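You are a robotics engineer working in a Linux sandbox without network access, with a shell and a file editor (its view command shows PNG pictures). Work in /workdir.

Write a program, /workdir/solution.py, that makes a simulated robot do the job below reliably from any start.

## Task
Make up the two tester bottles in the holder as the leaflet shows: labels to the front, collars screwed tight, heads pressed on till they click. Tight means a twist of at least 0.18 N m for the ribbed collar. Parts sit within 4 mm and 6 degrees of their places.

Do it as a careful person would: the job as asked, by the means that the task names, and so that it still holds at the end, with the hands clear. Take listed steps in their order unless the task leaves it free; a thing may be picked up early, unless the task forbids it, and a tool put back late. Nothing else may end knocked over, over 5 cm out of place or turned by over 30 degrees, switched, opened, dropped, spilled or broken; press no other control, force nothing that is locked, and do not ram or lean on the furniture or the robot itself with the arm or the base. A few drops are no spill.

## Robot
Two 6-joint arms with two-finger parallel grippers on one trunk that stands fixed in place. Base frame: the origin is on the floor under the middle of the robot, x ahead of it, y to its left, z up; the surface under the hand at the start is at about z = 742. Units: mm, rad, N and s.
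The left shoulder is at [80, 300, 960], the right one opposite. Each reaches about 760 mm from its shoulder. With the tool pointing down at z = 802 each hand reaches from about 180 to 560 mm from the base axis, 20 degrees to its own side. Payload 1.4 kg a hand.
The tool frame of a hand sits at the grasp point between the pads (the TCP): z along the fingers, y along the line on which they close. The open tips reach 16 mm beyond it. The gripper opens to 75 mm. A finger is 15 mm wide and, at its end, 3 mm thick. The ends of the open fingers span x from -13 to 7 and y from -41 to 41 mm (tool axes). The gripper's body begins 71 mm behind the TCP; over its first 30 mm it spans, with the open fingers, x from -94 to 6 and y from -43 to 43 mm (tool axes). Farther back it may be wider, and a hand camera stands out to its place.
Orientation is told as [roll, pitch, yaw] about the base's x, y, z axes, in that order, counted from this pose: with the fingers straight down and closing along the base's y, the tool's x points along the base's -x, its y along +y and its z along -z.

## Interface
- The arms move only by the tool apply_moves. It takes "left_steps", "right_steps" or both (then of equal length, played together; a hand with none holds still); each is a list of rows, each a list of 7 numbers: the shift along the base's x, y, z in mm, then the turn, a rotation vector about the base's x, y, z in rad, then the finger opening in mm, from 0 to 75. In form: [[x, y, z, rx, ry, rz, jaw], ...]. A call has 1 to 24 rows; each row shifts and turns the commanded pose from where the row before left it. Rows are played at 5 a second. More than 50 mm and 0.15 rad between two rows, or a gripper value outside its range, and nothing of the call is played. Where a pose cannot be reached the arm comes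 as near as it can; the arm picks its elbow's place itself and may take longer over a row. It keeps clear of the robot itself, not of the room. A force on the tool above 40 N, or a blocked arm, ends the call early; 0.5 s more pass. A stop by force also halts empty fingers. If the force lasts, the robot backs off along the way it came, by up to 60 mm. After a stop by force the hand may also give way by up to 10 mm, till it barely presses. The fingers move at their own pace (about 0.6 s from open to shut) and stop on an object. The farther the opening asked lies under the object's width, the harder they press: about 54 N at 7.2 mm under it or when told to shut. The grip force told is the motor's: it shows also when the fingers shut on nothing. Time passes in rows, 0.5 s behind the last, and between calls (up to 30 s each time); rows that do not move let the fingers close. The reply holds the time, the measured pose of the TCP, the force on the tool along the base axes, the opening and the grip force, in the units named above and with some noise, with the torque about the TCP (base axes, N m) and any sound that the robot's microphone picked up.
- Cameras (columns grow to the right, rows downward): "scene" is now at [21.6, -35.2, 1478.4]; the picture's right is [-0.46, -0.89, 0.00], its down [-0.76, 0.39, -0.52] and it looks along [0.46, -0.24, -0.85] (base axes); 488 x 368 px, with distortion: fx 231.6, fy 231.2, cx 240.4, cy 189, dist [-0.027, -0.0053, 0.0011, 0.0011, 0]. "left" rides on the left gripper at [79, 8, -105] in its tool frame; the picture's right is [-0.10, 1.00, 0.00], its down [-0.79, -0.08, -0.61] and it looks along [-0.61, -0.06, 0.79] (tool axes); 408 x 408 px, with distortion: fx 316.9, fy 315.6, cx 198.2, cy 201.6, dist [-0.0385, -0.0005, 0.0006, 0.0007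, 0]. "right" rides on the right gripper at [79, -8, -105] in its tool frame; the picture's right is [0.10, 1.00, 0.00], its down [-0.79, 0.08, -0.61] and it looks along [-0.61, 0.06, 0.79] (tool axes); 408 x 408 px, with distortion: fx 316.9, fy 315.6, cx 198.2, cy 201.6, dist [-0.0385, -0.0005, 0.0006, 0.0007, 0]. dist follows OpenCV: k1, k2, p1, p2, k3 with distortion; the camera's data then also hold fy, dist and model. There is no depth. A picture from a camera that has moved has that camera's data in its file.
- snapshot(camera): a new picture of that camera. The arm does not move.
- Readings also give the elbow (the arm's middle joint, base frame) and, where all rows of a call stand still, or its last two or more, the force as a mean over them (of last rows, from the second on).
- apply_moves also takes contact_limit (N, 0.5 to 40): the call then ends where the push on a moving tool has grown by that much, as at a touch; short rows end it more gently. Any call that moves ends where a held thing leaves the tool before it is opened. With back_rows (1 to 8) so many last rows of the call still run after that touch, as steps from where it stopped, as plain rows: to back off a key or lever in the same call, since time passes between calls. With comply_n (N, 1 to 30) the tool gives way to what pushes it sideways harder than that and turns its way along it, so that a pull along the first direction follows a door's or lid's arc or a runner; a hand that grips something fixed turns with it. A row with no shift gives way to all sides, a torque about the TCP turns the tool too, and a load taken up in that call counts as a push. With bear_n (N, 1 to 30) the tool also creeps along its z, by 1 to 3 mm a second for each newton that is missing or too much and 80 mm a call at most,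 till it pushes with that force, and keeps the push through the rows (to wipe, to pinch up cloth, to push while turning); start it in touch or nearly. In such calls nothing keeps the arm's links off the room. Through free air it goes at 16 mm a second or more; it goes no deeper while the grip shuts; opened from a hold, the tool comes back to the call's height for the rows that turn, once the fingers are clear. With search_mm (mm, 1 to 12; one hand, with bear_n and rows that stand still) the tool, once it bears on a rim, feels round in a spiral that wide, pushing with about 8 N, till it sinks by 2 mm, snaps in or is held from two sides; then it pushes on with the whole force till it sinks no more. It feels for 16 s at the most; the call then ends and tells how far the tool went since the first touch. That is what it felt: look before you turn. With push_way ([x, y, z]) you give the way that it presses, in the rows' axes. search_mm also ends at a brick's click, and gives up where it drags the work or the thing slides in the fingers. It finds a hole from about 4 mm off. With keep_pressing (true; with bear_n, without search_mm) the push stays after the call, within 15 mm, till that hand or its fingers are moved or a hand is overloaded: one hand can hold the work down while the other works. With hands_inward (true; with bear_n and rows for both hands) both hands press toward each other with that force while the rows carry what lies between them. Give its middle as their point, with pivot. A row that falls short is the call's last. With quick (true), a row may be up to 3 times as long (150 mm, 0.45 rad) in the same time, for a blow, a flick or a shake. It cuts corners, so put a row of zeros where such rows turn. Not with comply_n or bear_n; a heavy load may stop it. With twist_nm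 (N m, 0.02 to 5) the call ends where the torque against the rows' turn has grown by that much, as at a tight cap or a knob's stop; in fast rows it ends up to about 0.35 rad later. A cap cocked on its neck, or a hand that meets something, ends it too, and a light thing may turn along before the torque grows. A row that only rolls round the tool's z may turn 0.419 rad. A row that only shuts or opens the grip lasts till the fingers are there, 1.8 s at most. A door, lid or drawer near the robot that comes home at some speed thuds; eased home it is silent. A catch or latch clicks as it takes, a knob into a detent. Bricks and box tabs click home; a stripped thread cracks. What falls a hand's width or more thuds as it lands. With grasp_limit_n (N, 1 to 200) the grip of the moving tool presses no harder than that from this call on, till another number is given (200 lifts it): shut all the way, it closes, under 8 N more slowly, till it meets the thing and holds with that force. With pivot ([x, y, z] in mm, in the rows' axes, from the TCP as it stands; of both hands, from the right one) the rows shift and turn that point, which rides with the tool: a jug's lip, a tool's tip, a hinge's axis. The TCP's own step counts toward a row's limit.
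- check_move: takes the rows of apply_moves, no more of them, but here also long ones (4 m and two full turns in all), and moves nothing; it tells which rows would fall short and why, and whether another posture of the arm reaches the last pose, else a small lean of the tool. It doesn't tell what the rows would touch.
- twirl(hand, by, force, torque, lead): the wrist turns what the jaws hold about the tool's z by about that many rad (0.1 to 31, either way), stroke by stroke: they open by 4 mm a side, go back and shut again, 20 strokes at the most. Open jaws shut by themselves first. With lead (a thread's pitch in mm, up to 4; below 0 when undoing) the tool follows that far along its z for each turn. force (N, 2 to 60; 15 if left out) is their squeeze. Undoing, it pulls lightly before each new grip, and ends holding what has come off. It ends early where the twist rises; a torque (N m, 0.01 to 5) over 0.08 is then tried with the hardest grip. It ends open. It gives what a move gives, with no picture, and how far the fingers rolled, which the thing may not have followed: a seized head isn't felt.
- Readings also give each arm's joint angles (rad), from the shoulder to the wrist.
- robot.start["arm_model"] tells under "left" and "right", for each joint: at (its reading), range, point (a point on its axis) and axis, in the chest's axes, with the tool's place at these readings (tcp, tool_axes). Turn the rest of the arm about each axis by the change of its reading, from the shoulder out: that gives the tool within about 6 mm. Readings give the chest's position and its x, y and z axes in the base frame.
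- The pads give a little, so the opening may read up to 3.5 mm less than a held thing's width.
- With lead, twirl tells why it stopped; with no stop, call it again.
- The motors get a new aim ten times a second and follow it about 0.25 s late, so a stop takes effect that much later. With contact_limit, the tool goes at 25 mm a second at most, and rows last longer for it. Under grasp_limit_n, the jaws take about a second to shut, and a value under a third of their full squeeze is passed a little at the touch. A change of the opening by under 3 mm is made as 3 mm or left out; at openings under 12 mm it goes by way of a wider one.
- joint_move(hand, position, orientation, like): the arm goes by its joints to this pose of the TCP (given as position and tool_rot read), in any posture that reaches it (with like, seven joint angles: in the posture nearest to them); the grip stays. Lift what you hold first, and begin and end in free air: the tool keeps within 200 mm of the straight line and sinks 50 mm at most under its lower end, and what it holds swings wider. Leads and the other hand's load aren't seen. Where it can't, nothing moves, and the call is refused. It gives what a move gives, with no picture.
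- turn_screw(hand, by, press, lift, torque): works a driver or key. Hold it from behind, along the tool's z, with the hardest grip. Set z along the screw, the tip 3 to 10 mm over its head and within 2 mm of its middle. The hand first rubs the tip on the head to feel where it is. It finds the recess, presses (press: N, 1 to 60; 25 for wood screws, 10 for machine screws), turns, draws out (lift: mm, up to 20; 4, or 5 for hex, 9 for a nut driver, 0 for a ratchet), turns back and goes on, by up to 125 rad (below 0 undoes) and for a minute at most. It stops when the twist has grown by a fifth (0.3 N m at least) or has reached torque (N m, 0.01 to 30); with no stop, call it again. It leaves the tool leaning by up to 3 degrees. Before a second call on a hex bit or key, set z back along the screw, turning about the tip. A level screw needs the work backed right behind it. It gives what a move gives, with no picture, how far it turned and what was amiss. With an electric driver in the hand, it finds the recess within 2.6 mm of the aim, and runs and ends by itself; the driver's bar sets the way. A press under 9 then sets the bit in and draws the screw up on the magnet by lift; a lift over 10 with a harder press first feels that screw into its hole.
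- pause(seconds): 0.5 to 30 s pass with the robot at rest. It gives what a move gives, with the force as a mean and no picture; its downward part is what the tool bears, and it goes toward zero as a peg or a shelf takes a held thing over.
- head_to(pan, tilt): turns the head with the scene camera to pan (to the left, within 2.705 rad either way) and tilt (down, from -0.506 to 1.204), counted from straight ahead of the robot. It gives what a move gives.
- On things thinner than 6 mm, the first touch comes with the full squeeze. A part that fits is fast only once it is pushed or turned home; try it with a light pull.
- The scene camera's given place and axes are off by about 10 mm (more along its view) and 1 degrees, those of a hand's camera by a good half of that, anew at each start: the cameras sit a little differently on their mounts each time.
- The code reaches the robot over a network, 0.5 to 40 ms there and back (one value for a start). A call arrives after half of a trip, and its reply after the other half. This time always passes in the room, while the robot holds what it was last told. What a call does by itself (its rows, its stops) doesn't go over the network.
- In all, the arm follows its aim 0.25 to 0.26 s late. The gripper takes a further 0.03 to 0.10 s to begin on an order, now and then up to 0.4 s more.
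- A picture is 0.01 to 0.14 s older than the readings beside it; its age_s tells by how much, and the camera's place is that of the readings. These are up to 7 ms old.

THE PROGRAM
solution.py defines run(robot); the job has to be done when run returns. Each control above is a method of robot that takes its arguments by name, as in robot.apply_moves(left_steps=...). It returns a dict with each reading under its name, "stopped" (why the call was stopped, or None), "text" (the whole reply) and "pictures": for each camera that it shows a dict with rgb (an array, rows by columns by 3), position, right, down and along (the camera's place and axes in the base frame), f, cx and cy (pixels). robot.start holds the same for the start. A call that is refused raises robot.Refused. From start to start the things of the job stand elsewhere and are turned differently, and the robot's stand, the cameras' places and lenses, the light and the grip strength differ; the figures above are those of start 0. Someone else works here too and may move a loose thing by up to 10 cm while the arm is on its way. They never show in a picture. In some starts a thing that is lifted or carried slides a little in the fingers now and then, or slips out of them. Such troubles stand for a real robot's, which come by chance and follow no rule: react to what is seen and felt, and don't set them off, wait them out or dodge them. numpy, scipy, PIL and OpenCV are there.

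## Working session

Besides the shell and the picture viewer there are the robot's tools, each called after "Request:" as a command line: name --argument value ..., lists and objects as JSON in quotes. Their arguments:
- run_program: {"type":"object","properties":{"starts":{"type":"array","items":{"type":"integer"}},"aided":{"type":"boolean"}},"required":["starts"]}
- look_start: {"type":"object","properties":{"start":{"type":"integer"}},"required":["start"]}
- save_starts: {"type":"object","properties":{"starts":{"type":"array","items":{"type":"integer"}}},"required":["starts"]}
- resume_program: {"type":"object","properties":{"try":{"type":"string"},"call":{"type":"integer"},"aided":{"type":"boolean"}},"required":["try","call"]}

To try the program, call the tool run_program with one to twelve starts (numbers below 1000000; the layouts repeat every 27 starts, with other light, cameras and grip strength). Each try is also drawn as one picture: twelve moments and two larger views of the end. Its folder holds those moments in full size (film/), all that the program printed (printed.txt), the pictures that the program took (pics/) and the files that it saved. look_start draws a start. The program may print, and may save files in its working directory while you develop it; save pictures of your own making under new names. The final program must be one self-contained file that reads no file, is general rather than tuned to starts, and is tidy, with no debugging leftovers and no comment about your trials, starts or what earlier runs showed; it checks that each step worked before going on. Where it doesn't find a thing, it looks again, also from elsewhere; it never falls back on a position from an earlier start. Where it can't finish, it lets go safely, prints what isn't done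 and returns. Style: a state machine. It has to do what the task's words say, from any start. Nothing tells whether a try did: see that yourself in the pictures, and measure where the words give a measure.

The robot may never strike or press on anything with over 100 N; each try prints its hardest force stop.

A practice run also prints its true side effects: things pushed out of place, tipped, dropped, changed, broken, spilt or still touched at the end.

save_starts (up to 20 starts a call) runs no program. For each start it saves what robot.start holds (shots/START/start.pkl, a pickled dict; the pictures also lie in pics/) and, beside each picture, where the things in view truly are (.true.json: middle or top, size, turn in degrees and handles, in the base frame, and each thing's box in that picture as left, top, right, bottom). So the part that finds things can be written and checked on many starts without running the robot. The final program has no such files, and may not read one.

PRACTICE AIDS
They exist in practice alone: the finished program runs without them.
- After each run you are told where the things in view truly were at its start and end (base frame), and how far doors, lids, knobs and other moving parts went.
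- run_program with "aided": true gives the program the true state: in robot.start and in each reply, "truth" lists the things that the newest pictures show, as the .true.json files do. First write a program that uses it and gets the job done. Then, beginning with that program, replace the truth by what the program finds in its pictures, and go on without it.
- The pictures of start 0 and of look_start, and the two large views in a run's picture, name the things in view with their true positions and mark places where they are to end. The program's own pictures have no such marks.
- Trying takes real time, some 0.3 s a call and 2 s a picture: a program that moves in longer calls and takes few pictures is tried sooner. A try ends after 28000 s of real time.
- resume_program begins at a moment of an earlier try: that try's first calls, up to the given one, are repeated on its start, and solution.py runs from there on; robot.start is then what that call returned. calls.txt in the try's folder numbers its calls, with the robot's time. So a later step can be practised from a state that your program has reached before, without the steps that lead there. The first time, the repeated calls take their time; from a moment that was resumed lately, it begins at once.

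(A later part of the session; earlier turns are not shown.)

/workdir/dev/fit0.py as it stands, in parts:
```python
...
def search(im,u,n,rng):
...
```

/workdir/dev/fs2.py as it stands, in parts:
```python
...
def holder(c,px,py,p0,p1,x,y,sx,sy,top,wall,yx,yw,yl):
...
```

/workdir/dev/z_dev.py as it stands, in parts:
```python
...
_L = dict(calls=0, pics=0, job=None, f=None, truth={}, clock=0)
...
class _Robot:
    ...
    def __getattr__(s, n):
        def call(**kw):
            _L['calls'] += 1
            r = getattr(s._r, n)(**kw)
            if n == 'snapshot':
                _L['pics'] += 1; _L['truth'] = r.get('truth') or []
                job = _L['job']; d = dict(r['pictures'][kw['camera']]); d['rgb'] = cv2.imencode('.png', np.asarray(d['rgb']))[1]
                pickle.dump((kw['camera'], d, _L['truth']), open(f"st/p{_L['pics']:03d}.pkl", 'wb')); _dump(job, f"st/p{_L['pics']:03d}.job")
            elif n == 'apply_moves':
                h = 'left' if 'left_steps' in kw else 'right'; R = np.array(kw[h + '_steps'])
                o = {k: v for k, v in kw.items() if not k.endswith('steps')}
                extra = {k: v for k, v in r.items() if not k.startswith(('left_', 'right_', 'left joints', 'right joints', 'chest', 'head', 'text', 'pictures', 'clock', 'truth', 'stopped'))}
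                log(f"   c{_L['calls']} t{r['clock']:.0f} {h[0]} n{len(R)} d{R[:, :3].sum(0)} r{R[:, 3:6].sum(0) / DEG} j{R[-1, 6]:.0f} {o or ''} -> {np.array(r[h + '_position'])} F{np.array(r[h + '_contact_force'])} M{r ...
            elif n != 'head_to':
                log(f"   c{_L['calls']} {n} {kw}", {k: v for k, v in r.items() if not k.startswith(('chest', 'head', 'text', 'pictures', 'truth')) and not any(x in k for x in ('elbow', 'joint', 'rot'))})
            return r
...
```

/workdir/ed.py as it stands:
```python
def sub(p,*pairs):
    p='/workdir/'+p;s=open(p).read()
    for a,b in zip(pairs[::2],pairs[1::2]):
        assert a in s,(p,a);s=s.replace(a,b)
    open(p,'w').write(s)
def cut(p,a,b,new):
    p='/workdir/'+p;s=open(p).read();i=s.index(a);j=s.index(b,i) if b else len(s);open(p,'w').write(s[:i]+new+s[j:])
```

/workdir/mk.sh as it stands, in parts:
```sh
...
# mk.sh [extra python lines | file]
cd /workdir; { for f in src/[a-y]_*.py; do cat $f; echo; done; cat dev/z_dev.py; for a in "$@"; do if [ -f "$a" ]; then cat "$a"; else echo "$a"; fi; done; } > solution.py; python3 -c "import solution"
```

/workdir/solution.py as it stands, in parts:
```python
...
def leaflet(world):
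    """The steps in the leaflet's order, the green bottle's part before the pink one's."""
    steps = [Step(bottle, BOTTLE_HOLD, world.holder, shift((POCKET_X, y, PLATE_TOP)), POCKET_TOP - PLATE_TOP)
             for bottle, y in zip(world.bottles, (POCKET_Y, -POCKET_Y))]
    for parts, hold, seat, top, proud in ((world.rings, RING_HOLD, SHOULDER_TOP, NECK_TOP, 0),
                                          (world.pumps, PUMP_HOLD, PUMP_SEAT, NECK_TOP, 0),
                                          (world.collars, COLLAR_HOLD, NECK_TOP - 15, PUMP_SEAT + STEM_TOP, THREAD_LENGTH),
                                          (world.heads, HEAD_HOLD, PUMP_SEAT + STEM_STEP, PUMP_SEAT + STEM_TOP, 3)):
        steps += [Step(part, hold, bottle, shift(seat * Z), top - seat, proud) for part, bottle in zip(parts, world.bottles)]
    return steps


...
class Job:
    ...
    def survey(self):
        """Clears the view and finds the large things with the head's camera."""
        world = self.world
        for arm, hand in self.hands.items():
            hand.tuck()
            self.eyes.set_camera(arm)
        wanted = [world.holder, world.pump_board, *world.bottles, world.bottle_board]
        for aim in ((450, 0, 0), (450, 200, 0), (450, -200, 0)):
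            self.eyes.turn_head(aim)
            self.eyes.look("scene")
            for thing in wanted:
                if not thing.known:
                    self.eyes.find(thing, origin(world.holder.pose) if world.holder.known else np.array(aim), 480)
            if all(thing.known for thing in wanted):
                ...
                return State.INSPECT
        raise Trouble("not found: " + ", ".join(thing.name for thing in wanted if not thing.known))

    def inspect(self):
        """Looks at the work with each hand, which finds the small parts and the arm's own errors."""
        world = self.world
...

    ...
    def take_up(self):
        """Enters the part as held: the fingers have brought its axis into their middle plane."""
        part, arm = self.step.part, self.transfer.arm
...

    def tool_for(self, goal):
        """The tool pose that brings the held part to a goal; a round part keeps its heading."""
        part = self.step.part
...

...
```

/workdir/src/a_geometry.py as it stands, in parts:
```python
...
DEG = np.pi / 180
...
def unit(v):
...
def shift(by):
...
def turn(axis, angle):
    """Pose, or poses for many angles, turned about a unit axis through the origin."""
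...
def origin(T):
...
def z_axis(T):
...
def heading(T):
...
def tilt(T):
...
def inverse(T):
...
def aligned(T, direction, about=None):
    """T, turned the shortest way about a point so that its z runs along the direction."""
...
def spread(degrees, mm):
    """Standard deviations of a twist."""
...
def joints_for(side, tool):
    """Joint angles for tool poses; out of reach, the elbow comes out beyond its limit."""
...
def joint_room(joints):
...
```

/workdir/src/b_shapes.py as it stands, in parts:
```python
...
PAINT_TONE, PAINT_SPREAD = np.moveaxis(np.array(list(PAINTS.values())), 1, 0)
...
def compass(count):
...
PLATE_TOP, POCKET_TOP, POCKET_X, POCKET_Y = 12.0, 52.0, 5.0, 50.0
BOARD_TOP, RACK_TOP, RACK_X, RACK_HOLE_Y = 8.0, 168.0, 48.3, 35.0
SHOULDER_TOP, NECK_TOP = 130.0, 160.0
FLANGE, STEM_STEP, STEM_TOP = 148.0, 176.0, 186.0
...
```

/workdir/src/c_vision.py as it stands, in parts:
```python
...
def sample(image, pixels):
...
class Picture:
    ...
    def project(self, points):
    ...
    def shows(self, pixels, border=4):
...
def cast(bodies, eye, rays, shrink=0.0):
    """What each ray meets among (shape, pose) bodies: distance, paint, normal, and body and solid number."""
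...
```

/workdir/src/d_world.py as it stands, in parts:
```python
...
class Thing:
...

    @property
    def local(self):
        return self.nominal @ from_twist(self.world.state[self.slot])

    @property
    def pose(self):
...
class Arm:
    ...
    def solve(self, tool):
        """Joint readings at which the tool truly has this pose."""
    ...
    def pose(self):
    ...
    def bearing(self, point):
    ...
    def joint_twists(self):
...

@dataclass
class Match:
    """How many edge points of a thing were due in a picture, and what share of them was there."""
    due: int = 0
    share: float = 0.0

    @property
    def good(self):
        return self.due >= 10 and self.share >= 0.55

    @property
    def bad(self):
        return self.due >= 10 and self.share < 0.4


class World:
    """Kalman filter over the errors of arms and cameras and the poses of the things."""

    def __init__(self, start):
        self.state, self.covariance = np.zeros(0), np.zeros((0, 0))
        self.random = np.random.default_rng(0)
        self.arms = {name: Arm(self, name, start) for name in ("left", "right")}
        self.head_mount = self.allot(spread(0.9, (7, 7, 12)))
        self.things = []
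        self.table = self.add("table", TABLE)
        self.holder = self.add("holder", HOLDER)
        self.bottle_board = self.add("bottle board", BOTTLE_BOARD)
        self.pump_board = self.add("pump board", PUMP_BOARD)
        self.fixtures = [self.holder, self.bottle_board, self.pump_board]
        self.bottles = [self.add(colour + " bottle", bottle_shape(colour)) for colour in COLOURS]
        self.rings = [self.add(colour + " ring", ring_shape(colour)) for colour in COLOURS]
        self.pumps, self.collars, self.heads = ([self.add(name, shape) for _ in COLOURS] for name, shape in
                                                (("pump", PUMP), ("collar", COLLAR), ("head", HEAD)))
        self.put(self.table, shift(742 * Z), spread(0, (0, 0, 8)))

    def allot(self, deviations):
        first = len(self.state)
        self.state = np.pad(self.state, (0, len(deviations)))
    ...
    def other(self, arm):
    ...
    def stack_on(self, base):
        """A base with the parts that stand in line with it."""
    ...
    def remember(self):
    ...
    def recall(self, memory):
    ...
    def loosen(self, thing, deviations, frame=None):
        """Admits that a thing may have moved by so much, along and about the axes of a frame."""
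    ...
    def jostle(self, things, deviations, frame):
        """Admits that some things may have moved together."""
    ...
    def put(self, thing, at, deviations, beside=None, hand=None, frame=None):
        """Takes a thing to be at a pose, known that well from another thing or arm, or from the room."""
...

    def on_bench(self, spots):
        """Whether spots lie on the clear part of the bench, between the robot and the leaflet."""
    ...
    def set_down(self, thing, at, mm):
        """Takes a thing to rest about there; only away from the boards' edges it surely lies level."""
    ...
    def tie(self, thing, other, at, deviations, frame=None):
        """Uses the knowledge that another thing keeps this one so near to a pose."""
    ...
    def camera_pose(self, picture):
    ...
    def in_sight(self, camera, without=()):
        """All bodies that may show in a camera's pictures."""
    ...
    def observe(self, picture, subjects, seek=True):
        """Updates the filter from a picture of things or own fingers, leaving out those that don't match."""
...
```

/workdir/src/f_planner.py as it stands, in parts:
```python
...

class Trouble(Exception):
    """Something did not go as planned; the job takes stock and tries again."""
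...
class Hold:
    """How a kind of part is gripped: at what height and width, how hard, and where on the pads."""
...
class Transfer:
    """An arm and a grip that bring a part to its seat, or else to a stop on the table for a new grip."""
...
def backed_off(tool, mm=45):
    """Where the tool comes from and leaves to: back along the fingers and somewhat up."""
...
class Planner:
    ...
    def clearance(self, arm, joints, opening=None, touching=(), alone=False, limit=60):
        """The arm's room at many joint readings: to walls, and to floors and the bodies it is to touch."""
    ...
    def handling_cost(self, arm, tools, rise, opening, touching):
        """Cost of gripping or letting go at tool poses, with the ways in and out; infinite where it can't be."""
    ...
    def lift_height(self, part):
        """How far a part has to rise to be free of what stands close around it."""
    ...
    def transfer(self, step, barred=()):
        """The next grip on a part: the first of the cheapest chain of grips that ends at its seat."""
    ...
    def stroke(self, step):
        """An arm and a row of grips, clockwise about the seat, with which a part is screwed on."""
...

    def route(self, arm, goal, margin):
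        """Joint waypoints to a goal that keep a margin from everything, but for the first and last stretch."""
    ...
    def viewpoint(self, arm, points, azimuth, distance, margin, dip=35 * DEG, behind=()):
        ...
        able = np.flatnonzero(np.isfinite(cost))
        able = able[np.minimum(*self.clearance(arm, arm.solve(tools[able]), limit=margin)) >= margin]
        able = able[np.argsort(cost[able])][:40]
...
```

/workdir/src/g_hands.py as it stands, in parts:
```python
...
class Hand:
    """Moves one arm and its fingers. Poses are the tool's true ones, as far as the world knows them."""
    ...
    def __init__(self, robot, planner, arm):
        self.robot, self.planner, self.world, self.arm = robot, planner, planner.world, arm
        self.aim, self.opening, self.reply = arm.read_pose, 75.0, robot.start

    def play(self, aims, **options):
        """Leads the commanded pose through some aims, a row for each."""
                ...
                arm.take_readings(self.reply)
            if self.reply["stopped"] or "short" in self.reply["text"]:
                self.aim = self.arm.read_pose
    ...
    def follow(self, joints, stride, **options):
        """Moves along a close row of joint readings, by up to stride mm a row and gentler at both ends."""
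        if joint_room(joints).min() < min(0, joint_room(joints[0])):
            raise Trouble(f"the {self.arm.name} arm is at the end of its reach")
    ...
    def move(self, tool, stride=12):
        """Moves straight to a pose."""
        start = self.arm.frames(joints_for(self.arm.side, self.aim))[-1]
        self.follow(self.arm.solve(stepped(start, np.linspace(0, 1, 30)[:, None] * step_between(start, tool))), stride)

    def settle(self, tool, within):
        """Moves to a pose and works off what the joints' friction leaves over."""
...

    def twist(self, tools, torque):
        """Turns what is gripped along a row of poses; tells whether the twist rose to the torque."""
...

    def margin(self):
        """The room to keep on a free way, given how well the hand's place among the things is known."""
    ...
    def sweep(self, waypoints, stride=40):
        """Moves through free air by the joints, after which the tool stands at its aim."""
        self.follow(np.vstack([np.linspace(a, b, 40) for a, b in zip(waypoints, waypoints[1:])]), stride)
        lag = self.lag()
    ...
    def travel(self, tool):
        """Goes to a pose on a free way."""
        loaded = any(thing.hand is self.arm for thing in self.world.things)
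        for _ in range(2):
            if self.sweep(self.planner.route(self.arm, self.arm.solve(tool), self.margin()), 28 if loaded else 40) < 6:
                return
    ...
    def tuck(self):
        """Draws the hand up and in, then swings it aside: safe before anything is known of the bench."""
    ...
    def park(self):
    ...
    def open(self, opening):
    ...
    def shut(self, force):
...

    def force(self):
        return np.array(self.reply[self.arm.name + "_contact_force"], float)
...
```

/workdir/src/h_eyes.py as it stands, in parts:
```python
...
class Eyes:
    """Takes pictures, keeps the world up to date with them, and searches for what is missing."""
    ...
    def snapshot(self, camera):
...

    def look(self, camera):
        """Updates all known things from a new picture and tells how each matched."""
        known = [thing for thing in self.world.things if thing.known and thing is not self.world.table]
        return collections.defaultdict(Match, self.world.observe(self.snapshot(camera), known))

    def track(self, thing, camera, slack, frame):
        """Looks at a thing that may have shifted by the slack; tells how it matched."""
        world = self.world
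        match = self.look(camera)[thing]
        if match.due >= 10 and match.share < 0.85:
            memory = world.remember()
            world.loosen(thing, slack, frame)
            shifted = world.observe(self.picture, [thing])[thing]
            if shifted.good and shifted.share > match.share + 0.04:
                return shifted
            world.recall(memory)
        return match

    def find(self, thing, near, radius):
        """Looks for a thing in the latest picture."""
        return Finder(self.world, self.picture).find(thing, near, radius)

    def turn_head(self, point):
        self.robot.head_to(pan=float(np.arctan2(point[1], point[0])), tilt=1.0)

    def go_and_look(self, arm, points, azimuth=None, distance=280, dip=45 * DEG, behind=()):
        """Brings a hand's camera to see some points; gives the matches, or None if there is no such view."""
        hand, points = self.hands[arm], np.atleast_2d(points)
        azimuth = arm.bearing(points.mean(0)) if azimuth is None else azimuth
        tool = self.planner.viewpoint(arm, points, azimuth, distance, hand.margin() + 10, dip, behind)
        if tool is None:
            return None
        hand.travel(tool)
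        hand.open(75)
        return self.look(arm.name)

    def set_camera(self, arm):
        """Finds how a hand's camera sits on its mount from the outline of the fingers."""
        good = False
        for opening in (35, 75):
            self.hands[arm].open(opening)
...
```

```bash
cd /workdir && cp -r src src_v1 && python3 - <<'P'
from ed import *
# ---- planner
cut('src/f_planner.py','@dataclass\nclass Step:','@dataclass\nclass Transfer','''@dataclass
class Step:
    """One part of the leaflet: its seat in the frame of its base, the heights above the seat at which it
    has to pass something narrow, and the height at which it rests until it is screwed or pressed home."""
    part: Thing
    hold: Hold
    base: Thing
    seat: np.ndarray
    gates: tuple
    proud: float = 0.0
    placed: bool = False
    done: bool = False
    setbacks: int = 0

    def __str__(self):
        return f"{self.part.name} for the {self.base.name}"

    @property
    def entry(self):
        return self.gates[0]

    @property
    def goal(self):
        return self.base.pose @ self.seat

    @property
    def offset(self):
        return inverse(self.goal) @ self.part.pose

    def sits(self, proud=0.0):
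        """Whether the part is at its seat, or at most so far above it."""
        middle = carry(self.offset, self.hold.height * Z) - self.hold.height * Z
        return (np.linalg.norm(middle[:2]) < 4 and -3 < middle[2] < proud + 3 and tilt(self.offset) < 6 * DEG
                and (self.part.shape.round or abs(heading(self.offset)) < 5 * DEG))


''')
sub('src/f_planner.py','able = able[np.minimum(*self.clearance(arm, arm.solve(tools[able]), limit=margin)) >= margin]','able = able[np.minimum(*self.clearance(arm, arm.solve(tools[able]), WIDE_OPEN, limit=margin)) >= margin]',
'''    def route(self''','''    def nearest_stop(self, part, hold):
        """The pose on the table that a held part is most easily put down in."""
        stops = self.stops(part)
        cost = self.handling_cost(part.hand, stops @ inverse(part.local), 30, hold.opening, [part])
        if not np.isfinite(cost).any():
            raise Trouble(f"no room to put the {part.name} down")
        return stops[cost.argmin()]

    def route(self''','''class Trouble''','''WIDE_OPEN = 75.0


class Trouble''')
# ---- hands
sub('src/g_hands.py','''arm.read_pose, 75.0, robot.start
''','''arm.read_pose, WIDE_OPEN, robot.start
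        self.clicked = False
''','''            if self.reply["stopped"] or''','''            self.clicked |= any(sound in str(self.reply.get("heard")) for sound in ("snap", "click"))
            if self.reply["stopped"] or''')
cut('src/g_hands.py','    def twist(self','    def margin','''    def twist(self, tools, stride, torque):
        """Turns what is gripped along a row of poses; tells whether the twist rose to the torque."""
        try:
            self.follow(self.arm.solve(tools[1:]), stride, twist_nm=torque)
        except Trouble:
            if "torque" not in (self.reply["stopped"] or ""):
                raise
            return True
        return False

    def press(self, tool, newtons):
        """Presses straight down through a pose, harder and harder, until it clicks or the force is reached.
        The aim leads by what each soft joint gives, so that the tool does not swerve."""
        arm = self.arm
        for push in np.arange(1.0, 30, 1.5):
            if self.clicked or self.reply[arm.name + "_contact_force"][2] > newtons:
                break
            sunk = np.clip(origin(tool)[2] - origin(arm.pose)[2], -10, 20)
            torques = push * np.concatenate([np.cross(Z, origin(arm.pose)), -Z]) @ arm.joint_twists() / 1000
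            self.follow([arm.solve(shift(-sunk * Z) @ tool) + self.GIVE_PER_NM * torques], 10)
        self.move(tool)

''')
sub('src/g_hands.py','''        if joint_room(joints).min() <''','''        joints = np.vstack([joints_for(self.arm.side, self.aim), joints])
        if joint_room(joints).min() <''',
'''np.linspace(0, 1, 30)[:, None]''','''np.linspace(0, 1, 30)[1:, None]''',
'''np.linspace(a, b, 40) for''','''np.linspace(a, b, 40)[1:] for''',
'''        loaded = any(thing.hand is self.arm for thing in self.world.things)
''','','28 if loaded else 40','28 if self.load else 40',
'''    def play(self''','''    @property
    def load(self):
        return next((thing for thing in self.world.things if thing.hand is self.arm), None)

    def play(self''')
cut('src/g_hands.py','    def force(self)',None,'')
# ---- eyes
cut('src/h_eyes.py','    def look(self','    def find(self','''    def look(self, camera):
        """Updates all known things from a new picture and tells how each matched."""
        known = [thing for thing in self.world.things if thing.known and thing is not self.world.table]
        matches = collections.defaultdict(Match, self.world.observe(self.snapshot(camera), known))
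        for bottle in self.world.bottles:
            if matches[bottle].share > 0.4 and self.label_is_behind(bottle):
                self.world.put(bottle, bottle.pose @ turn(Z, np.pi), spread(0, 0), beside=bottle, hand=bottle.hand)
        return matches

    def label_is_behind(self, bottle):
        """Whether the latest picture shows a bottle's label on the side that is taken for its back."""
        picture, camera = self.picture, self.world.camera_pose(self.picture)
        facing = unit(carry(inverse(bottle.pose), origin(camera)) - 80 * Z)[0]
        patch = carry(bottle.pose, [(19.5 * np.sign(facing), y, z) for y in (-10, 0, 10) for z in range(60, 100, 7)])
        sight, pixels = patch - origin(camera), picture.project(carry(inverse(camera), patch))
        depth = cast(self.world.in_sight(picture.camera, [bottle]), origin(camera), unit(sight), shrink=-4)[0]
        shown = picture.shows(pixels) & (depth > np.linalg.norm(sight, axis=1))
        if abs(facing) < 0.3 or shown.sum() < 9:
            return False
        dye = sample(picture.tone, pixels[shown, None])[:, 0, 1] / PAINT_TONE[bottle.shape.paint, 1]
        return np.mean(dye > 0.55 if facing < 0 else np.abs(dye) < 0.3) > 0.8

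    def track(self, thing, camera, slack, frame):
        """Looks at a thing that may have shifted by the slack; tells how it matched."""
        world = self.world
        match = self.look(camera)[thing]
        if match.due >= 10 and match.share < 0.78:
            memory = world.remember()
            world.loosen(thing, slack, frame)
            shifted = world.observe(self.picture, [thing])[thing]
            if shifted.good and shifted.share > match.share + 0.08 and shifted.due > 0.7 * match.due:
                return shifted
            world.recall(memory)
        return match

    def confirm(self, thing, at, deviations, beside, frame=None):
        """Tries whether the latest picture shows a thing at about this pose, and enters it there if so."""
        memory = self.world.remember()
        self.world.put(thing, at, deviations, beside, frame=frame)
        if self.world.observe(self.picture, [thing])[thing].good:
            return True
        self.world.recall(memory)
        return False

''')
sub('src/h_eyes.py','hand.open(75)','hand.open(WIDE_OPEN)','(35, 75)','(35, WIDE_OPEN)')
P
cat > src/j_job.py <<'P'

# ------------------------------------------------------------------------------------------ job

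BOTTLE_HOLD = Hold(height=147, width=23.4, force=25, pad=(-2, 0, 4))
RING_HOLD = Hold(height=10.5, width=36.5, force=12, pad=(0, 0, 9))
PUMP_HOLD = Hold(height=166, width=11.4, force=20, pad=(-1, 0, 6))
COLLAR_HOLD = Hold(height=13, width=32, force=20, pad=(-1, 0, 7))
HEAD_HOLD = Hold(height=16, width=24, force=30, pad=(-1, 0, 6), azimuths=(-20, -10, 0, 10, 20, 160, 170, 180, 190, 200))
PUMP_SEAT = NECK_TOP - FLANGE
THREAD_LENGTH, THREAD_PITCH = 6.0, 3.0
FIRM_GRIP, TIGHT, HARDEST_PRESS = 45, 0.3, 31
SETBACKS_PER_STEP = 8


def leaflet(world):
    """The steps in the leaflet's order, the green bottle's part before the pink one's."""
    steps = [Step(bottle, BOTTLE_HOLD, world.holder, shift((POCKET_X, y, PLATE_TOP)), (POCKET_TOP - PLATE_TOP,))
             for bottle, y in zip(world.bottles, (POCKET_Y, -POCKET_Y))]
    for parts, hold, seat, gates, proud in ((world.rings, RING_HOLD, SHOULDER_TOP, (NECK_TOP - SHOULDER_TOP,), 0),
                                            (world.pumps, PUMP_HOLD, PUMP_SEAT, (FLANGE, 36), 0),
                                            (world.collars, COLLAR_HOLD, NECK_TOP - 15, (53, 35, 25, 16), THREAD_LENGTH),
                                            (world.heads, HEAD_HOLD, PUMP_SEAT + STEM_STEP, (STEM_TOP - STEM_STEP,), 0)):
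        steps += [Step(part, hold, bottle, shift(seat * Z), gates, proud) for part, bottle in zip(parts, world.bottles)]
    return steps


class State(Enum):
    SURVEY = auto()
    INSPECT = auto()
    CHOOSE = auto()
    LOCATE = auto()
    PICK = auto()
    SET_ASIDE = auto()
    CARRY = auto()
    INSERT = auto()
    PRESS = auto()
    RELEASE = auto()
    TIGHTEN = auto()
    RECOVER = auto()
    FINISH = auto()
    DONE = auto()


class Job:
    """The state machine. Each state is a method that gives the next state, or raises Trouble."""

    def __init__(self, robot):
        self.robot, self.world = robot, World(robot.start)
        self.planner = Planner(self.world)
        self.hands = {arm: Hand(robot, self.planner, arm) for arm in self.world.arms.values()}
        self.eyes = Eyes(robot, self.planner, self.hands)
        self.steps = leaflet(self.world)
        self.step, self.transfer = self.steps[0], None
        self.state = State.SURVEY

    @property
    def hand(self):
        return self.hands[self.transfer.arm]

    @property
    def helper(self):
        return self.hands[self.world.other(self.transfer.arm)]

    def run(self):
        while self.state is not State.DONE:
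            self.advance()

    def advance(self):
        try:
            self.state = getattr(self, self.state.name.lower())()
        except (Trouble, self.robot.Refused) as trouble:
            print(f"{self.step}: {trouble}")
            self.step.setbacks += 1
            self.state = State.RECOVER if self.step.setbacks <= SETBACKS_PER_STEP else State.FINISH

    def survey(self):
        """Clears the view and finds the large things with the head's camera."""
        world = self.world
        for arm, hand in self.hands.items():
            hand.tuck()
            self.eyes.set_camera(arm)
        wanted = [world.holder, world.pump_board, *world.bottles, world.bottle_board]
        for aim in ((450, 0, 0), (450, 200, 0), (450, -200, 0)):
            self.eyes.turn_head(aim)
            self.eyes.look("scene")
            for thing in wanted:
                if not thing.known:
                    self.eyes.find(thing, origin(world.holder.pose) if world.holder.known else np.array(aim), 480)
            if all(thing.known for thing in wanted):
                for bottle in world.bottles:
                    self.eyes.find(bottle, origin(bottle.pose), 50)
                return State.INSPECT
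        raise Trouble("not found: " + ", ".join(thing.name for thing in wanted if not thing.known))

    def inspect(self):
        """Looks at the work with each hand, which finds the small parts and the arm's own errors."""
        world = self.world
        for arm, board, parts in ((world.arms["left"], world.bottle_board, world.rings),
                                  (world.arms["right"], world.pump_board, world.collars + world.heads)):
            middle = carry(world.holder.pose, 30 * Z)
            self.eyes.go_and_look(arm, middle, distance=400, behind=[world.holder])
            for aside in (-25 * DEG, 25 * DEG):
                spot = carry(board.pose, 40 * Z)
                self.eyes.go_and_look(arm, spot, arm.bearing(spot) + aside, 300)
                for part in parts:
                    if not part.known:
                        self.eyes.find(part, spot, 220)
            for part in parts:
                if not part.known:
                    world.lose(part, board.pose)
            if board is world.pump_board:
                for pump, y in zip(world.pumps, (RACK_HOLE_Y, -RACK_HOLE_Y)):
                    hole = board.pose @ shift((RACK_X, y, RACK_TOP))
                    world.put(pump, hole @ shift(-FLANGE * Z), spread((1, 1, 0), (1.5, 1.5, 0.3)), beside=board, frame=hole)
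                self.eyes.go_and_look(arm, carry(board.pose, (RACK_X, 0, RACK_TOP)), distance=260, dip=20 * DEG, behind=[board])
            for aside in (-30 * DEG, 30 * DEG):
                self.eyes.go_and_look(arm, middle, arm.bearing(middle) + aside, 240, behind=[world.holder])
            self.hands[arm].park()
        return State.CHOOSE

    def choose(self):
        """Takes the first step that is not done, after a glance whether the large things still stand where they did."""
        step = next((step for step in self.steps if not step.done), None)
        if step is None:
            return State.FINISH
        self.step, matches = step, self.eyes.look("scene")
        for thing in self.world.fixtures + [each.part for each in self.steps[:2] if not each.placed]:
            if matches[thing].bad and not thing.hand:
                self.eyes.find(thing, origin(thing.pose), 130)
        if not step.part.known:
            return State.LOCATE
        if step.placed:
            return State.TIGHTEN
        return State.CARRY if step.part.hand else State.PICK

    def locate(self):
        """Searches for the part, in widening circles around the place where it was last seen."""
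        part = self.step.part
        last = np.array([*origin(part.pose)[:2], origin(self.world.table.pose)[2] + 15])
        for spot in [last, *(last + 150 * compass(6))]:
            for arm in sorted(self.hands, key=lambda arm: -arm.side * spot[1]):
                self.hands[self.world.other(arm)].park()
                if self.eyes.go_and_look(arm, spot, distance=300, dip=55 * DEG) and self.eyes.find(part, spot, 250):
                    return State.PICK
        raise Trouble("it is nowhere to be seen")

    def pick(self):
        world, part, hold = self.world, self.step.part, self.step.hold
        self.transfer = self.planner.transfer(self.step)
        hand, arm, grip = self.hand, self.transfer.arm, self.transfer.grip
        self.helper.park()
        hand.open(min(hand.opening, hold.opening))
        hand.travel(backed_off(part.pose @ grip))
        hand.open(hold.opening)
        world.loosen(part, spread((0, 0, 3), (2, 2, 0)), shift(origin(part.pose)))
        self.expect(self.eyes.look(arm.name)[part].good)
        hand.move(backed_off(part.pose @ grip, 18))
        self.expect(not self.eyes.look(arm.name)[part].bad)
        hand.settle(part.pose @ grip, 0.8)
        self.eyes.look(arm.name)
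        lift = self.planner.lift_height(part)
        hand.shut(hold.force)
        if not -5 < arm.gap - hold.width < 2:
            raise Trouble("the fingers missed it")
        self.take_up()
        hand.move(shift(lift * Z) @ arm.pose)
        return State.CARRY if self.transfer.stop is None else State.SET_ASIDE

    def expect(self, seen):
        """Gives up the approach to a part that is not seen at its place."""
        part = self.step.part
        if not seen:
            self.world.lose(part, part.pose)
            raise Trouble("it is not where it was")

    def take_up(self):
        """Enters the part as held: the fingers have brought its axis into their middle plane."""
        part, arm = self.step.part, self.transfer.arm
        across, pinch = arm.pose[:3, 1], carry(part.pose, self.step.hold.height * Z)
        centred = aligned(part.pose, z_axis(part.pose) - across * (across @ z_axis(part.pose)), pinch)
        centred = shift(across * (across @ (origin(arm.pose) - pinch))) @ centred
        self.world.put(part, centred, spread(3, (1.5, 0.7, 1.5)), beside=arm, hand=arm, frame=arm.pose)

    def tool_for(self, goal):
        """The tool pose that brings the held part to a goal; a round part keeps its heading."""
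        part = self.step.part
        if part.shape.round:
            goal = pose(aligned(part.pose, z_axis(goal))[:3, :3], origin(goal))
        return goal @ inverse(part.local)

    def watch(self):
        """Looks with both hands how the held part sits in the fingers and over its seat."""
        part, tool = self.step.part, self.hand.arm.pose
        self.world.loosen(part, spread(0.7, 0.4), tool)
        return [self.eyes.track(part, hand.arm.name, spread((2, 6, 2), (3, 1, 3)), tool) for hand in (self.hand, self.helper)]

    def bring_helper(self, points, behind):
        """Has the free hand look at the held part from the side."""
        arm = self.transfer.arm
        facing = np.arctan2(-arm.pose[0, 1], arm.pose[1, 1])
        self.eyes.go_and_look(self.helper.arm, points, facing + arm.side * 85 * DEG, 220, 20 * DEG, behind)

    def set_aside(self):
        """Puts the part down on the table, to take it again with another grip."""
        part, stop, hand = self.step.part, self.transfer.stop, self.hand
        hand.travel(shift(30 * Z) @ stop @ inverse(part.local))
        self.bring_helper(carry(part.pose, part.shape.middle), [part])
        self.watch()
        hand.move(self.tool_for(shift(6 * Z) @ stop))
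        self.watch()
        hand.move(self.tool_for(stop), 3)
        self.let_go()
        self.world.set_down(part, stop, 3)
        hand.move(backed_off(hand.arm.pose))
        self.eyes.look(hand.arm.name)
        return State.CHOOSE

    def let_go(self):
        part, hand = self.step.part, self.hand
        self.world.put(part, part.pose, spread(2, 2), beside=part, frame=hand.arm.pose)
        hand.open(self.step.hold.opening)

    def carry(self):
        """Brings the part over its seat."""
        step, hand, arm = self.step, self.hand, self.transfer.arm
        part, rise = step.part, step.entry + self.planner.HOVER
        tools = step.goal @ turn(Z, np.arange(0, 360, 5) * DEG if part.shape.round else np.zeros(1)) @ inverse(part.local)
        stack = self.world.stack_on(step.base)
        cost = self.planner.handling_cost(arm, tools, rise, step.hold.opening, stack + [part])
        self.helper.park()
        if not np.isfinite(cost.min()):
            self.transfer.stop = self.planner.nearest_stop(part, step.hold)
            return State.SET_ASIDE
        hand.travel(shift(rise * Z) @ tools[cost.argmin()])
        self.world.jostle(stack, spread((0, 0, 1), (1, 1, 0)), step.base.pose)
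        self.world.loosen(part, spread((1, 3, 1), (1.5, 0.3, 1.5)), arm.pose)
        self.bring_helper(carry(step.goal, np.outer(step.entry + np.array([-10, 0, 15]), Z)), stack + [part])
        if not any(match.good for match in self.watch()):
            raise Trouble("it can't be made out in the fingers")
        return State.INSERT

    def line_up(self, above):
        """Steers the held part by sight to a point in the frame of its seat."""
        for _ in range(4):
            self.hand.settle(self.tool_for(self.step.goal @ shift(above)), 0.7)
            self.watch()
            if np.linalg.norm((origin(self.step.offset) - above)[:2]) < 1:
                break

    def insert(self):
        """Lowers the part through each narrow place; where it catches, it is lifted and tried a little aside."""
        step, hand = self.step, self.hand
        hand.clicked = False
        for gate in step.gates:
            for tries, aside in enumerate([0 * Z, 0 * Z, *1.3 * compass(4)]):
                if tries or gate == step.entry or np.linalg.norm(origin(step.offset) - (gate + 4) * Z) > 1.5:
                    self.line_up((gate + 4) * Z + aside)
                hand.move(self.tool_for(step.goal @ shift((gate - 6) * Z + aside)), 5)
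                self.watch()
                if origin(step.offset)[2] < gate - 2 or hand.clicked:
                    break
            else:
                raise Trouble("it catches on the way to its seat")
        if step.part in self.world.heads:
            return State.PRESS
        hand.move(self.tool_for(step.goal @ shift((step.proud + 0.3) * Z)), 5)
        return State.RELEASE

    def press(self):
        """Presses the head on until it clicks."""
        self.hand.shut(FIRM_GRIP)
        self.hand.press(self.tool_for(self.step.goal), HARDEST_PRESS)
        if not self.hand.clicked:
            raise Trouble("it did not click")
        return State.RELEASE

    def release(self):
        """Lets go, and sees whether the part stays at its seat."""
        step, world = self.step, self.world
        world.jostle(world.stack_on(step.base), spread((0, 0, 0.5), (0.7, 0.7, 0)), step.base.pose)
        self.let_go()
        self.hand.move(backed_off(self.hand.arm.pose))
        pinch = step.part.pose @ shift(step.hold.height * Z)
        matches = [self.eyes.track(step.part, hand.arm.name, spread(5, 4), pinch) for hand in (self.helper, self.hand)]
        self.expect(any(match.good for match in matches))
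        if not step.sits(step.proud):
            raise Trouble("it does not sit right")
        world.tie(step.part, step.base, self.levelled(step.proud), spread((0.3, 0.3, 30), (3, 3, 0.4)))
        step.placed, step.done = True, not step.proud
        return State.CHOOSE

    def levelled(self, height):
        """The part's pose at a height over its seat, turned as it is now."""
        goal = self.step.goal
        return pose(aligned(self.step.part.pose, z_axis(goal))[:3, :3], carry(goal, height * Z))

    def tighten(self):
        """Screws the collar down stroke by stroke, until it has twice withstood the twist from a new grip."""
        step, world = self.step, self.world
        arm, tools = self.planner.stroke(step)
        grips, swept = inverse(step.goal) @ tools, np.abs(np.unwrap(heading(tools)) - heading(tools[0]))
        self.transfer = Transfer(arm, grips[0])
        hand, proud = self.hand, np.clip(origin(step.offset)[2], 0, step.proud)
        self.helper.park()
        hand.open(min(hand.opening, step.hold.opening))
        hand.travel(backed_off(shift(proud * Z) @ tools[0]))
        hand.open(step.hold.opening)
        self.eyes.look(arm.name)
        hand.move(shift(proud * Z) @ step.goal @ grips[0])
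        self.eyes.look(arm.name)
        withstood, resisted = 0, False
        for _ in range(int(6 * np.pi / swept[-1]) + 8):
            heights = np.maximum(proud - swept / (2 * np.pi) * THREAD_PITCH, 0)
            tools = shift(heights[:, None] * Z) @ step.goal @ grips
            hand.shut(FIRM_GRIP)
            start = arm.pose
            resisted = hand.twist(shift(-0.7 * Z) @ tools, 12 if resisted else 29, TIGHT)
            turned = -heading(arm.pose @ inverse(start))
            hand.open(step.hold.opening)
            withstood = withstood + 1 if resisted and turned < 5 * DEG else 0
            if withstood == 2:
                break
            proud = np.interp(turned, swept, heights)
            hand.follow(arm.solve(shift(proud * Z) @ step.goal @ grips[swept <= max(turned, 0)][::-1]), 45)
        hand.move(backed_off(arm.pose))
        world.jostle(world.stack_on(step.base), spread((0.1, 0.1, 2), (1.5, 1.5, 0)), step.base.pose)
        for each in self.steps:
            if each.base is step.base and each.placed:
                play = 1.2 if each.part in world.rings else 0.4
                world.put(each.part, each.goal, spread((0.2, 0.2, 0), (play, play, 2 if each is step else 0.3)), step.base,
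                          frame=step.goal)
        if not self.eyes.look(arm.name)[step.part].good or not step.sits() or withstood < 2:
            raise Trouble("it did not go down tight")
        step.done = True
        return State.CHOOSE

    def recover(self):
        """Gets the hands clear after a setback, and notes a part that has left the fingers."""
        for arm, hand in self.hands.items():
            if hand.load and arm.gap < 3:
                self.world.lose(hand.load, hand.load.pose)
            if hand.load:
                hand.move(shift(self.planner.lift_height(hand.load) * Z) @ arm.pose)
            elif min(self.planner.clearance(arm, arm.joints)) < 12:
                hand.open(max(hand.opening, arm.gap + 12 if hand.opening == 0 else 0))
                hand.move(backed_off(arm.pose))
        return State.CHOOSE if self.world.holder.known else State.SURVEY

    def finish(self):
        """Puts down what is still held, draws the hands clear and tells what is not done."""
        for hand in sorted(self.hands.values(), key=lambda hand: hand.load is None):
            try:
                if hand.load:
                    self.transfer.stop = self.planner.nearest_stop(hand.load, self.step.hold)
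                    self.set_aside()
                hand.park()
            except (Trouble, self.robot.Refused) as trouble:
                print(trouble)
        undone = [str(step) for step in self.steps if not step.done]
        print("Not done: " + "; ".join(undone) if undone else "Both testers are made up.")
        return State.DONE


def run(robot):
    Job(robot).run()
P
python3 - <<'P'
import sys; sys.path.insert(0,'/workdir')
from ed import *
sub('src/d_world.py','''    def on_bench(self''','''    def lose(self, thing, near):
        """Takes a thing to be missing; its pose only tells where to begin the search."""
        self.put(thing, near, spread(0, 0))
        thing.known = False

    def on_bench(self''')
sub('dev/z_dev.py',"""                job = _L['job']; d = dict(r['pictures'][kw['camera']]); d['rgb']""","""                job = _L['job']; d = dict(r['pictures'][kw['camera']]); d['rgb']""")
P
df -h /workdir | tail -1; du -sh runs; ls -la runs/015_start3/st | head -5; ./mk.sh
```

```text
/dev/vda        252G  2.5G   79G   4% /
1.1G	runs
total 45308
drwxr-xr-x 2 agent agent   4096 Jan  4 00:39 .
drwxr-xr-x 5 agent agent   4096 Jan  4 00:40 ..
-rw-r--r-- 1 agent agent 634560 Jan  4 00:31 c286_INSERT.job
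-rw-r--r-- 1 agent agent 634577 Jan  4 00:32 c295_RELEASE.job
```

Request:
run_program --starts '[0,1,2,4]' --aided true

```text
start 0: the program ran to its end; ended at 783 s after 552 calls; force stops 1, the hardest at 40 N; side effects: none; picture: runs/024_start0/film.png
truly, at the start (base frame, mm): green bottle middle [530.0, -23.0, 830.0], turned 27.0 degrees; green neck ring middle [397.0, 76.0, 753.0], turned -99.0 degrees; pump middle [417.0, -440.0, 855.0], turned -104.0 degrees; pink bottle middle [531.0, 63.0, 830.0], turned -104.0 degrees; pink neck ring middle [371.0, -28.0, 753.0], turned 112.0 degrees; pump middle [400.0, -508.0, 855.0], turned -104.0 degrees; ribbed collar middle [342.0, -377.0, 760.0], turned -104.0 degrees; pump head middle [305.0, -473.0, 761.0], turned -104.0 degrees; ribbed collar middle [329.0, -428.0, 760.0], turned -104.0 degrees; pump head middle [293.0, -522.0, 761.0], turned -104.0 degrees; bottle holder middle [393.0, -207.0, 768.0], turned -104.0 degrees; pump board middle [362.0, -462.0, 826.0], turned -104.0 degrees; bottle board middle [480.0, 23.0, 746.0], turned -104.0 degrees
truly, at the end (base frame, mm): green bottle middle [410.0, -160.0, 834.0], turned -104.0 degrees; green neck ring middle [410.0, -159.0, 888.0], turned -121.0 degrees; pump middle [410.0, -159.0, 859.0], turned -73.0 degrees; pink bottle middle [386.0, -257.0, 834.0], turned -104.0 degrees; pink neck ring middle [385.0, -258.0, 888.0], turned 80.0 degrees; pump middle [386.0, -258.0, 859.0], turned -57.0 degrees; ribbed collar middle [410.0, -160.0, 909.0], turned -97.0 degrees; pump head middle [398.0, -156.0, 953.0], turned -105.0 degrees; ribbed collar middle [386.0, -257.0, 909.0], turned -10.0 degrees; pump head middle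 [293.0, -522.0, 761.0], turned -104.0 degrees; pump board middle [362.0, -462.0, 826.0], turned -104.0 degrees; bottle holder middle [393.0, -207.0, 768.0], turned -104.0 degrees
pink ring for the pink bottle: the right arm stopped in row 1 (right hand): the force on the tool passed its limit at 40 N (the readings are from after the stop); the commanded pose is now the measured one
collar for the green bottle: it did not go down tight
head for the pink bottle: no grip brings the head to its place
head for the pink bottle: no grip brings the head to its place
head for the pink bottle: no grip brings the head to its place
head for the pink bottle: no grip brings the head to its place
head for the pink bottle: no grip brings the head to its place
head for the pink bottle: no grip brings the head to its place
head for the pink bottle: no grip brings the head to its place
head for the pink bottle: no grip brings the head to its place
head for the pink bottle: no grip brings the head to its place
Not done: head for the pink bottle

start 1: the program ran to its end; ended at 957 s after 817 calls; force stops 0; side effects: none; picture: runs/024_start1/film.png
truly, at the start (base frame, mm): green bottle middle [578.0, 166.0, 835.0], turned -107.0 degrees; green neck ring middle [472.0, 256.0, 759.0], turned -87.0 degrees; pump middle [498.0, -234.0, 860.0], turned -102.0 degrees; pink bottle middle [608.0, 261.0, 835.0], turned -107.0 degrees; pink neck ring middle [524.0, 217.0, 761.0], turned 19.0 degrees; pump middle [483.0, -303.0, 860.0], turned -102.0 degrees; ribbed collar middle [426.0, -142.0, 763.0], turned -21.0 degrees; pump head middle [387.0, -271.0, 766.0], turned -102.0 degrees; ribbed collar middle [410.0, -225.0, 765.0], turned -102.0 degrees;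 pump head middle [376.0, -320.0, 766.0], turned -102.0 degrees; bottle board middle [555.0, 225.0, 751.0], turned -107.0 degrees; pump board middle [443.0, -259.0, 831.0], turned -102.0 degrees; bottle holder middle [467.0, -3.0, 773.0], turned -102.0 degrees
truly, at the end (base frame, mm): green bottle middle [481.0, 45.0, 839.0], turned -102.0 degrees; green neck ring middle [480.0, 45.0, 893.0], turned -96.0 degrees; pump middle [482.0, 44.0, 864.0], turned -84.0 degrees; pink bottle middle [461.0, -53.0, 839.0], turned -102.0 degrees; pink neck ring middle [460.0, -53.0, 893.0], turned -9.0 degrees; pump middle [461.0, -53.0, 864.0], turned -59.0 degrees; ribbed collar middle [481.0, 45.0, 914.0], turned -39.0 degrees; pump head middle [469.0, 47.0, 958.0], turned -102.0 degrees; ribbed collar middle [461.0, -53.0, 914.0], turned -87.0 degrees; pump head middle [449.0, -50.0, 958.0], turned -103.0 degrees; pump board middle [443.0, -259.0, 831.0], turned -102.0 degrees
head for the green bottle: it catches on the way to its seat
head for the green bottle: it catches on the way to its seat
head for the green bottle: it catches on the way to its seat
Both testers are made up.

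start 2: the program ran to its end; ended at 720 s after 497 calls; force stops 0; side effects: none; picture: runs/024_start2/film.png
truly, at the start (base frame, mm): green bottle middle [524.0, 74.0, 826.0], turned -97.0 degrees; green neck ring middle [427.0, 152.0, 752.0], turned -75.0 degrees; pump middle [465.0, -324.0, 851.0], turned -100.0 degrees; pink bottle middle [558.0, 203.0, 826.0], turned -174.0 degrees; pink neck ring middle [410.0, 77.0, 752.0], turned -163.0 degrees; pump middle [453.0, -393.0, 851.0], turned -100.0 degrees; ribbed collar middle [386.0, -266.0, 756.0], turned -100.0 degrees; pump head middle [375.0, -382.0, 755.0], turned 78.0 degrees; ribbed collar middle [377.0, -318.0, 756.0], turned -100.0 degrees; pump head middle [346.0, -414.0, 757.0], turned -100.0 degrees; pump board middle [412.0, -350.0, 822.0], turned -100.0 degrees; bottle holder middle [427.0, -94.0, 764.0], turned -100.0 degrees; bottle board middle [490.0, 129.0, 742.0], turned -97.0 degrees
truly, at the end (base frame, mm): green bottle middle [440.0, -46.0, 830.0], turned -100.0 degrees; green neck ring middle [439.0, -46.0, 884.0], turned -103.0 degrees; pump middle [440.0, -46.0, 855.0], turned -61.0 degrees; pink bottle middle [423.0, -145.0, 830.0], turned -100.0 degrees; pink neck ring middle [422.0, -143.0, 884.0], turned 153.0 degrees; pump middle [423.0, -144.0, 855.0], turned -67.0 degrees; ribbed collar middle [423.0, -145.0, 905.0], turned -76.0 degrees; pump head middle [375.0, -380.0, 755.0], turned 81.0 degrees; ribbed collar middle [440.0, -46.0, 905.0], turned -128.0 degrees; pump head middle [427.0, -43.0, 949.0], turned -102.0 degrees; pump board middle [412.0, -350.0, 822.0], turned -100.0 degrees
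head for the green bottle: it is not where it was
head for the pink bottle: no grip brings the head to its place
head for the pink bottle: no grip brings the head to its place
head for the pink bottle: no grip brings the head to its place
head for the pink bottle: no grip brings the head to its place
head for the pink bottle: no grip brings the head to its place
head for the pink bottle: no grip brings the head to its place
head for the pink bottle: no grip brings the head to its place
head for the pink bottle: no grip brings the head to its place
head for the pink bottle: no grip brings the head to its place
Not done: head for the pink bottle

start 4: the program ran to its end; ended at 889 s after 724 calls; force stops 0; side effects: none; picture: runs/024_start4/film.png
truly, at the start (base frame, mm): green bottle middle [517.0, 232.0, 830.0], turned -98.0 degrees; green neck ring middle [593.0, 375.0, 748.0], turned -10.0 degrees; pump middle [508.0, -159.0, 854.0], turned -92.0 degrees; pink bottle middle [504.0, 359.0, 830.0], turned -87.0 degrees; pink neck ring middle [447.0, 383.0, 756.0], turned -13.0 degrees; pump middle [505.0, -229.0, 854.0], turned -92.0 degrees; ribbed collar middle [441.0, -89.0, 760.0], turned -141.0 degrees; pump head middle [405.0, -215.0, 761.0], turned -92.0 degrees; ribbed collar middle [419.0, -165.0, 760.0], turned -92.0 degrees; pump head middle [403.0, -265.0, 761.0], turned -92.0 degrees; pump board middle [458.0, -193.0, 826.0], turned -92.0 degrees; teal t-shirt middle [671.0, -410.0, 769.0], its own corners (two of the hem, then the upper outer ends) [[733.0, -430.0, 743.0], [707.0, -342.0, 743.0], [678.0, -314.0, 743.0], [712.0, -493.0, 743.0]], the middle of its top edge [572.0, -385.0, 743.0], 20% lying open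; bottle holder middle [438.0, 63.0, 768.0], turned -92.0 degrees; bottle board middle [467.0, 307.0, 746.0], turned -87.0 degrees
truly, at the end (base frame, mm): green bottle middle [444.0, 114.0, 834.0], turned -92.0 degrees; green neck ring middle [443.0, 113.0, 888.0], turned -52.0 degrees; pump middle [445.0, 114.0, 858.0], turned -65.0 degrees; pink bottle middle [441.0, 13.0, 834.0], turned -92.0 degrees; pink neck ring middle [440.0, 13.0, 888.0], turned -55.0 degrees; pump middle [441.0, 13.0, 858.0], turned -52.0 degrees; ribbed collar middle [441.0, 13.0, 909.0], turned -117.0 degrees; pump head middle [432.0, 115.0, 953.0], turned -93.0 degrees; ribbed collar middle [444.0, 114.0, 909.0], turned -59.0 degrees; pump head middle [428.0, 14.0, 952.0], turned -95.0 degrees; bottle board middle [467.0, 307.0, 746.0], turned -87.0 degrees
head for the green bottle: it catches on the way to its seat
head for the green bottle: it catches on the way to its seat
Both testers are made up.
```

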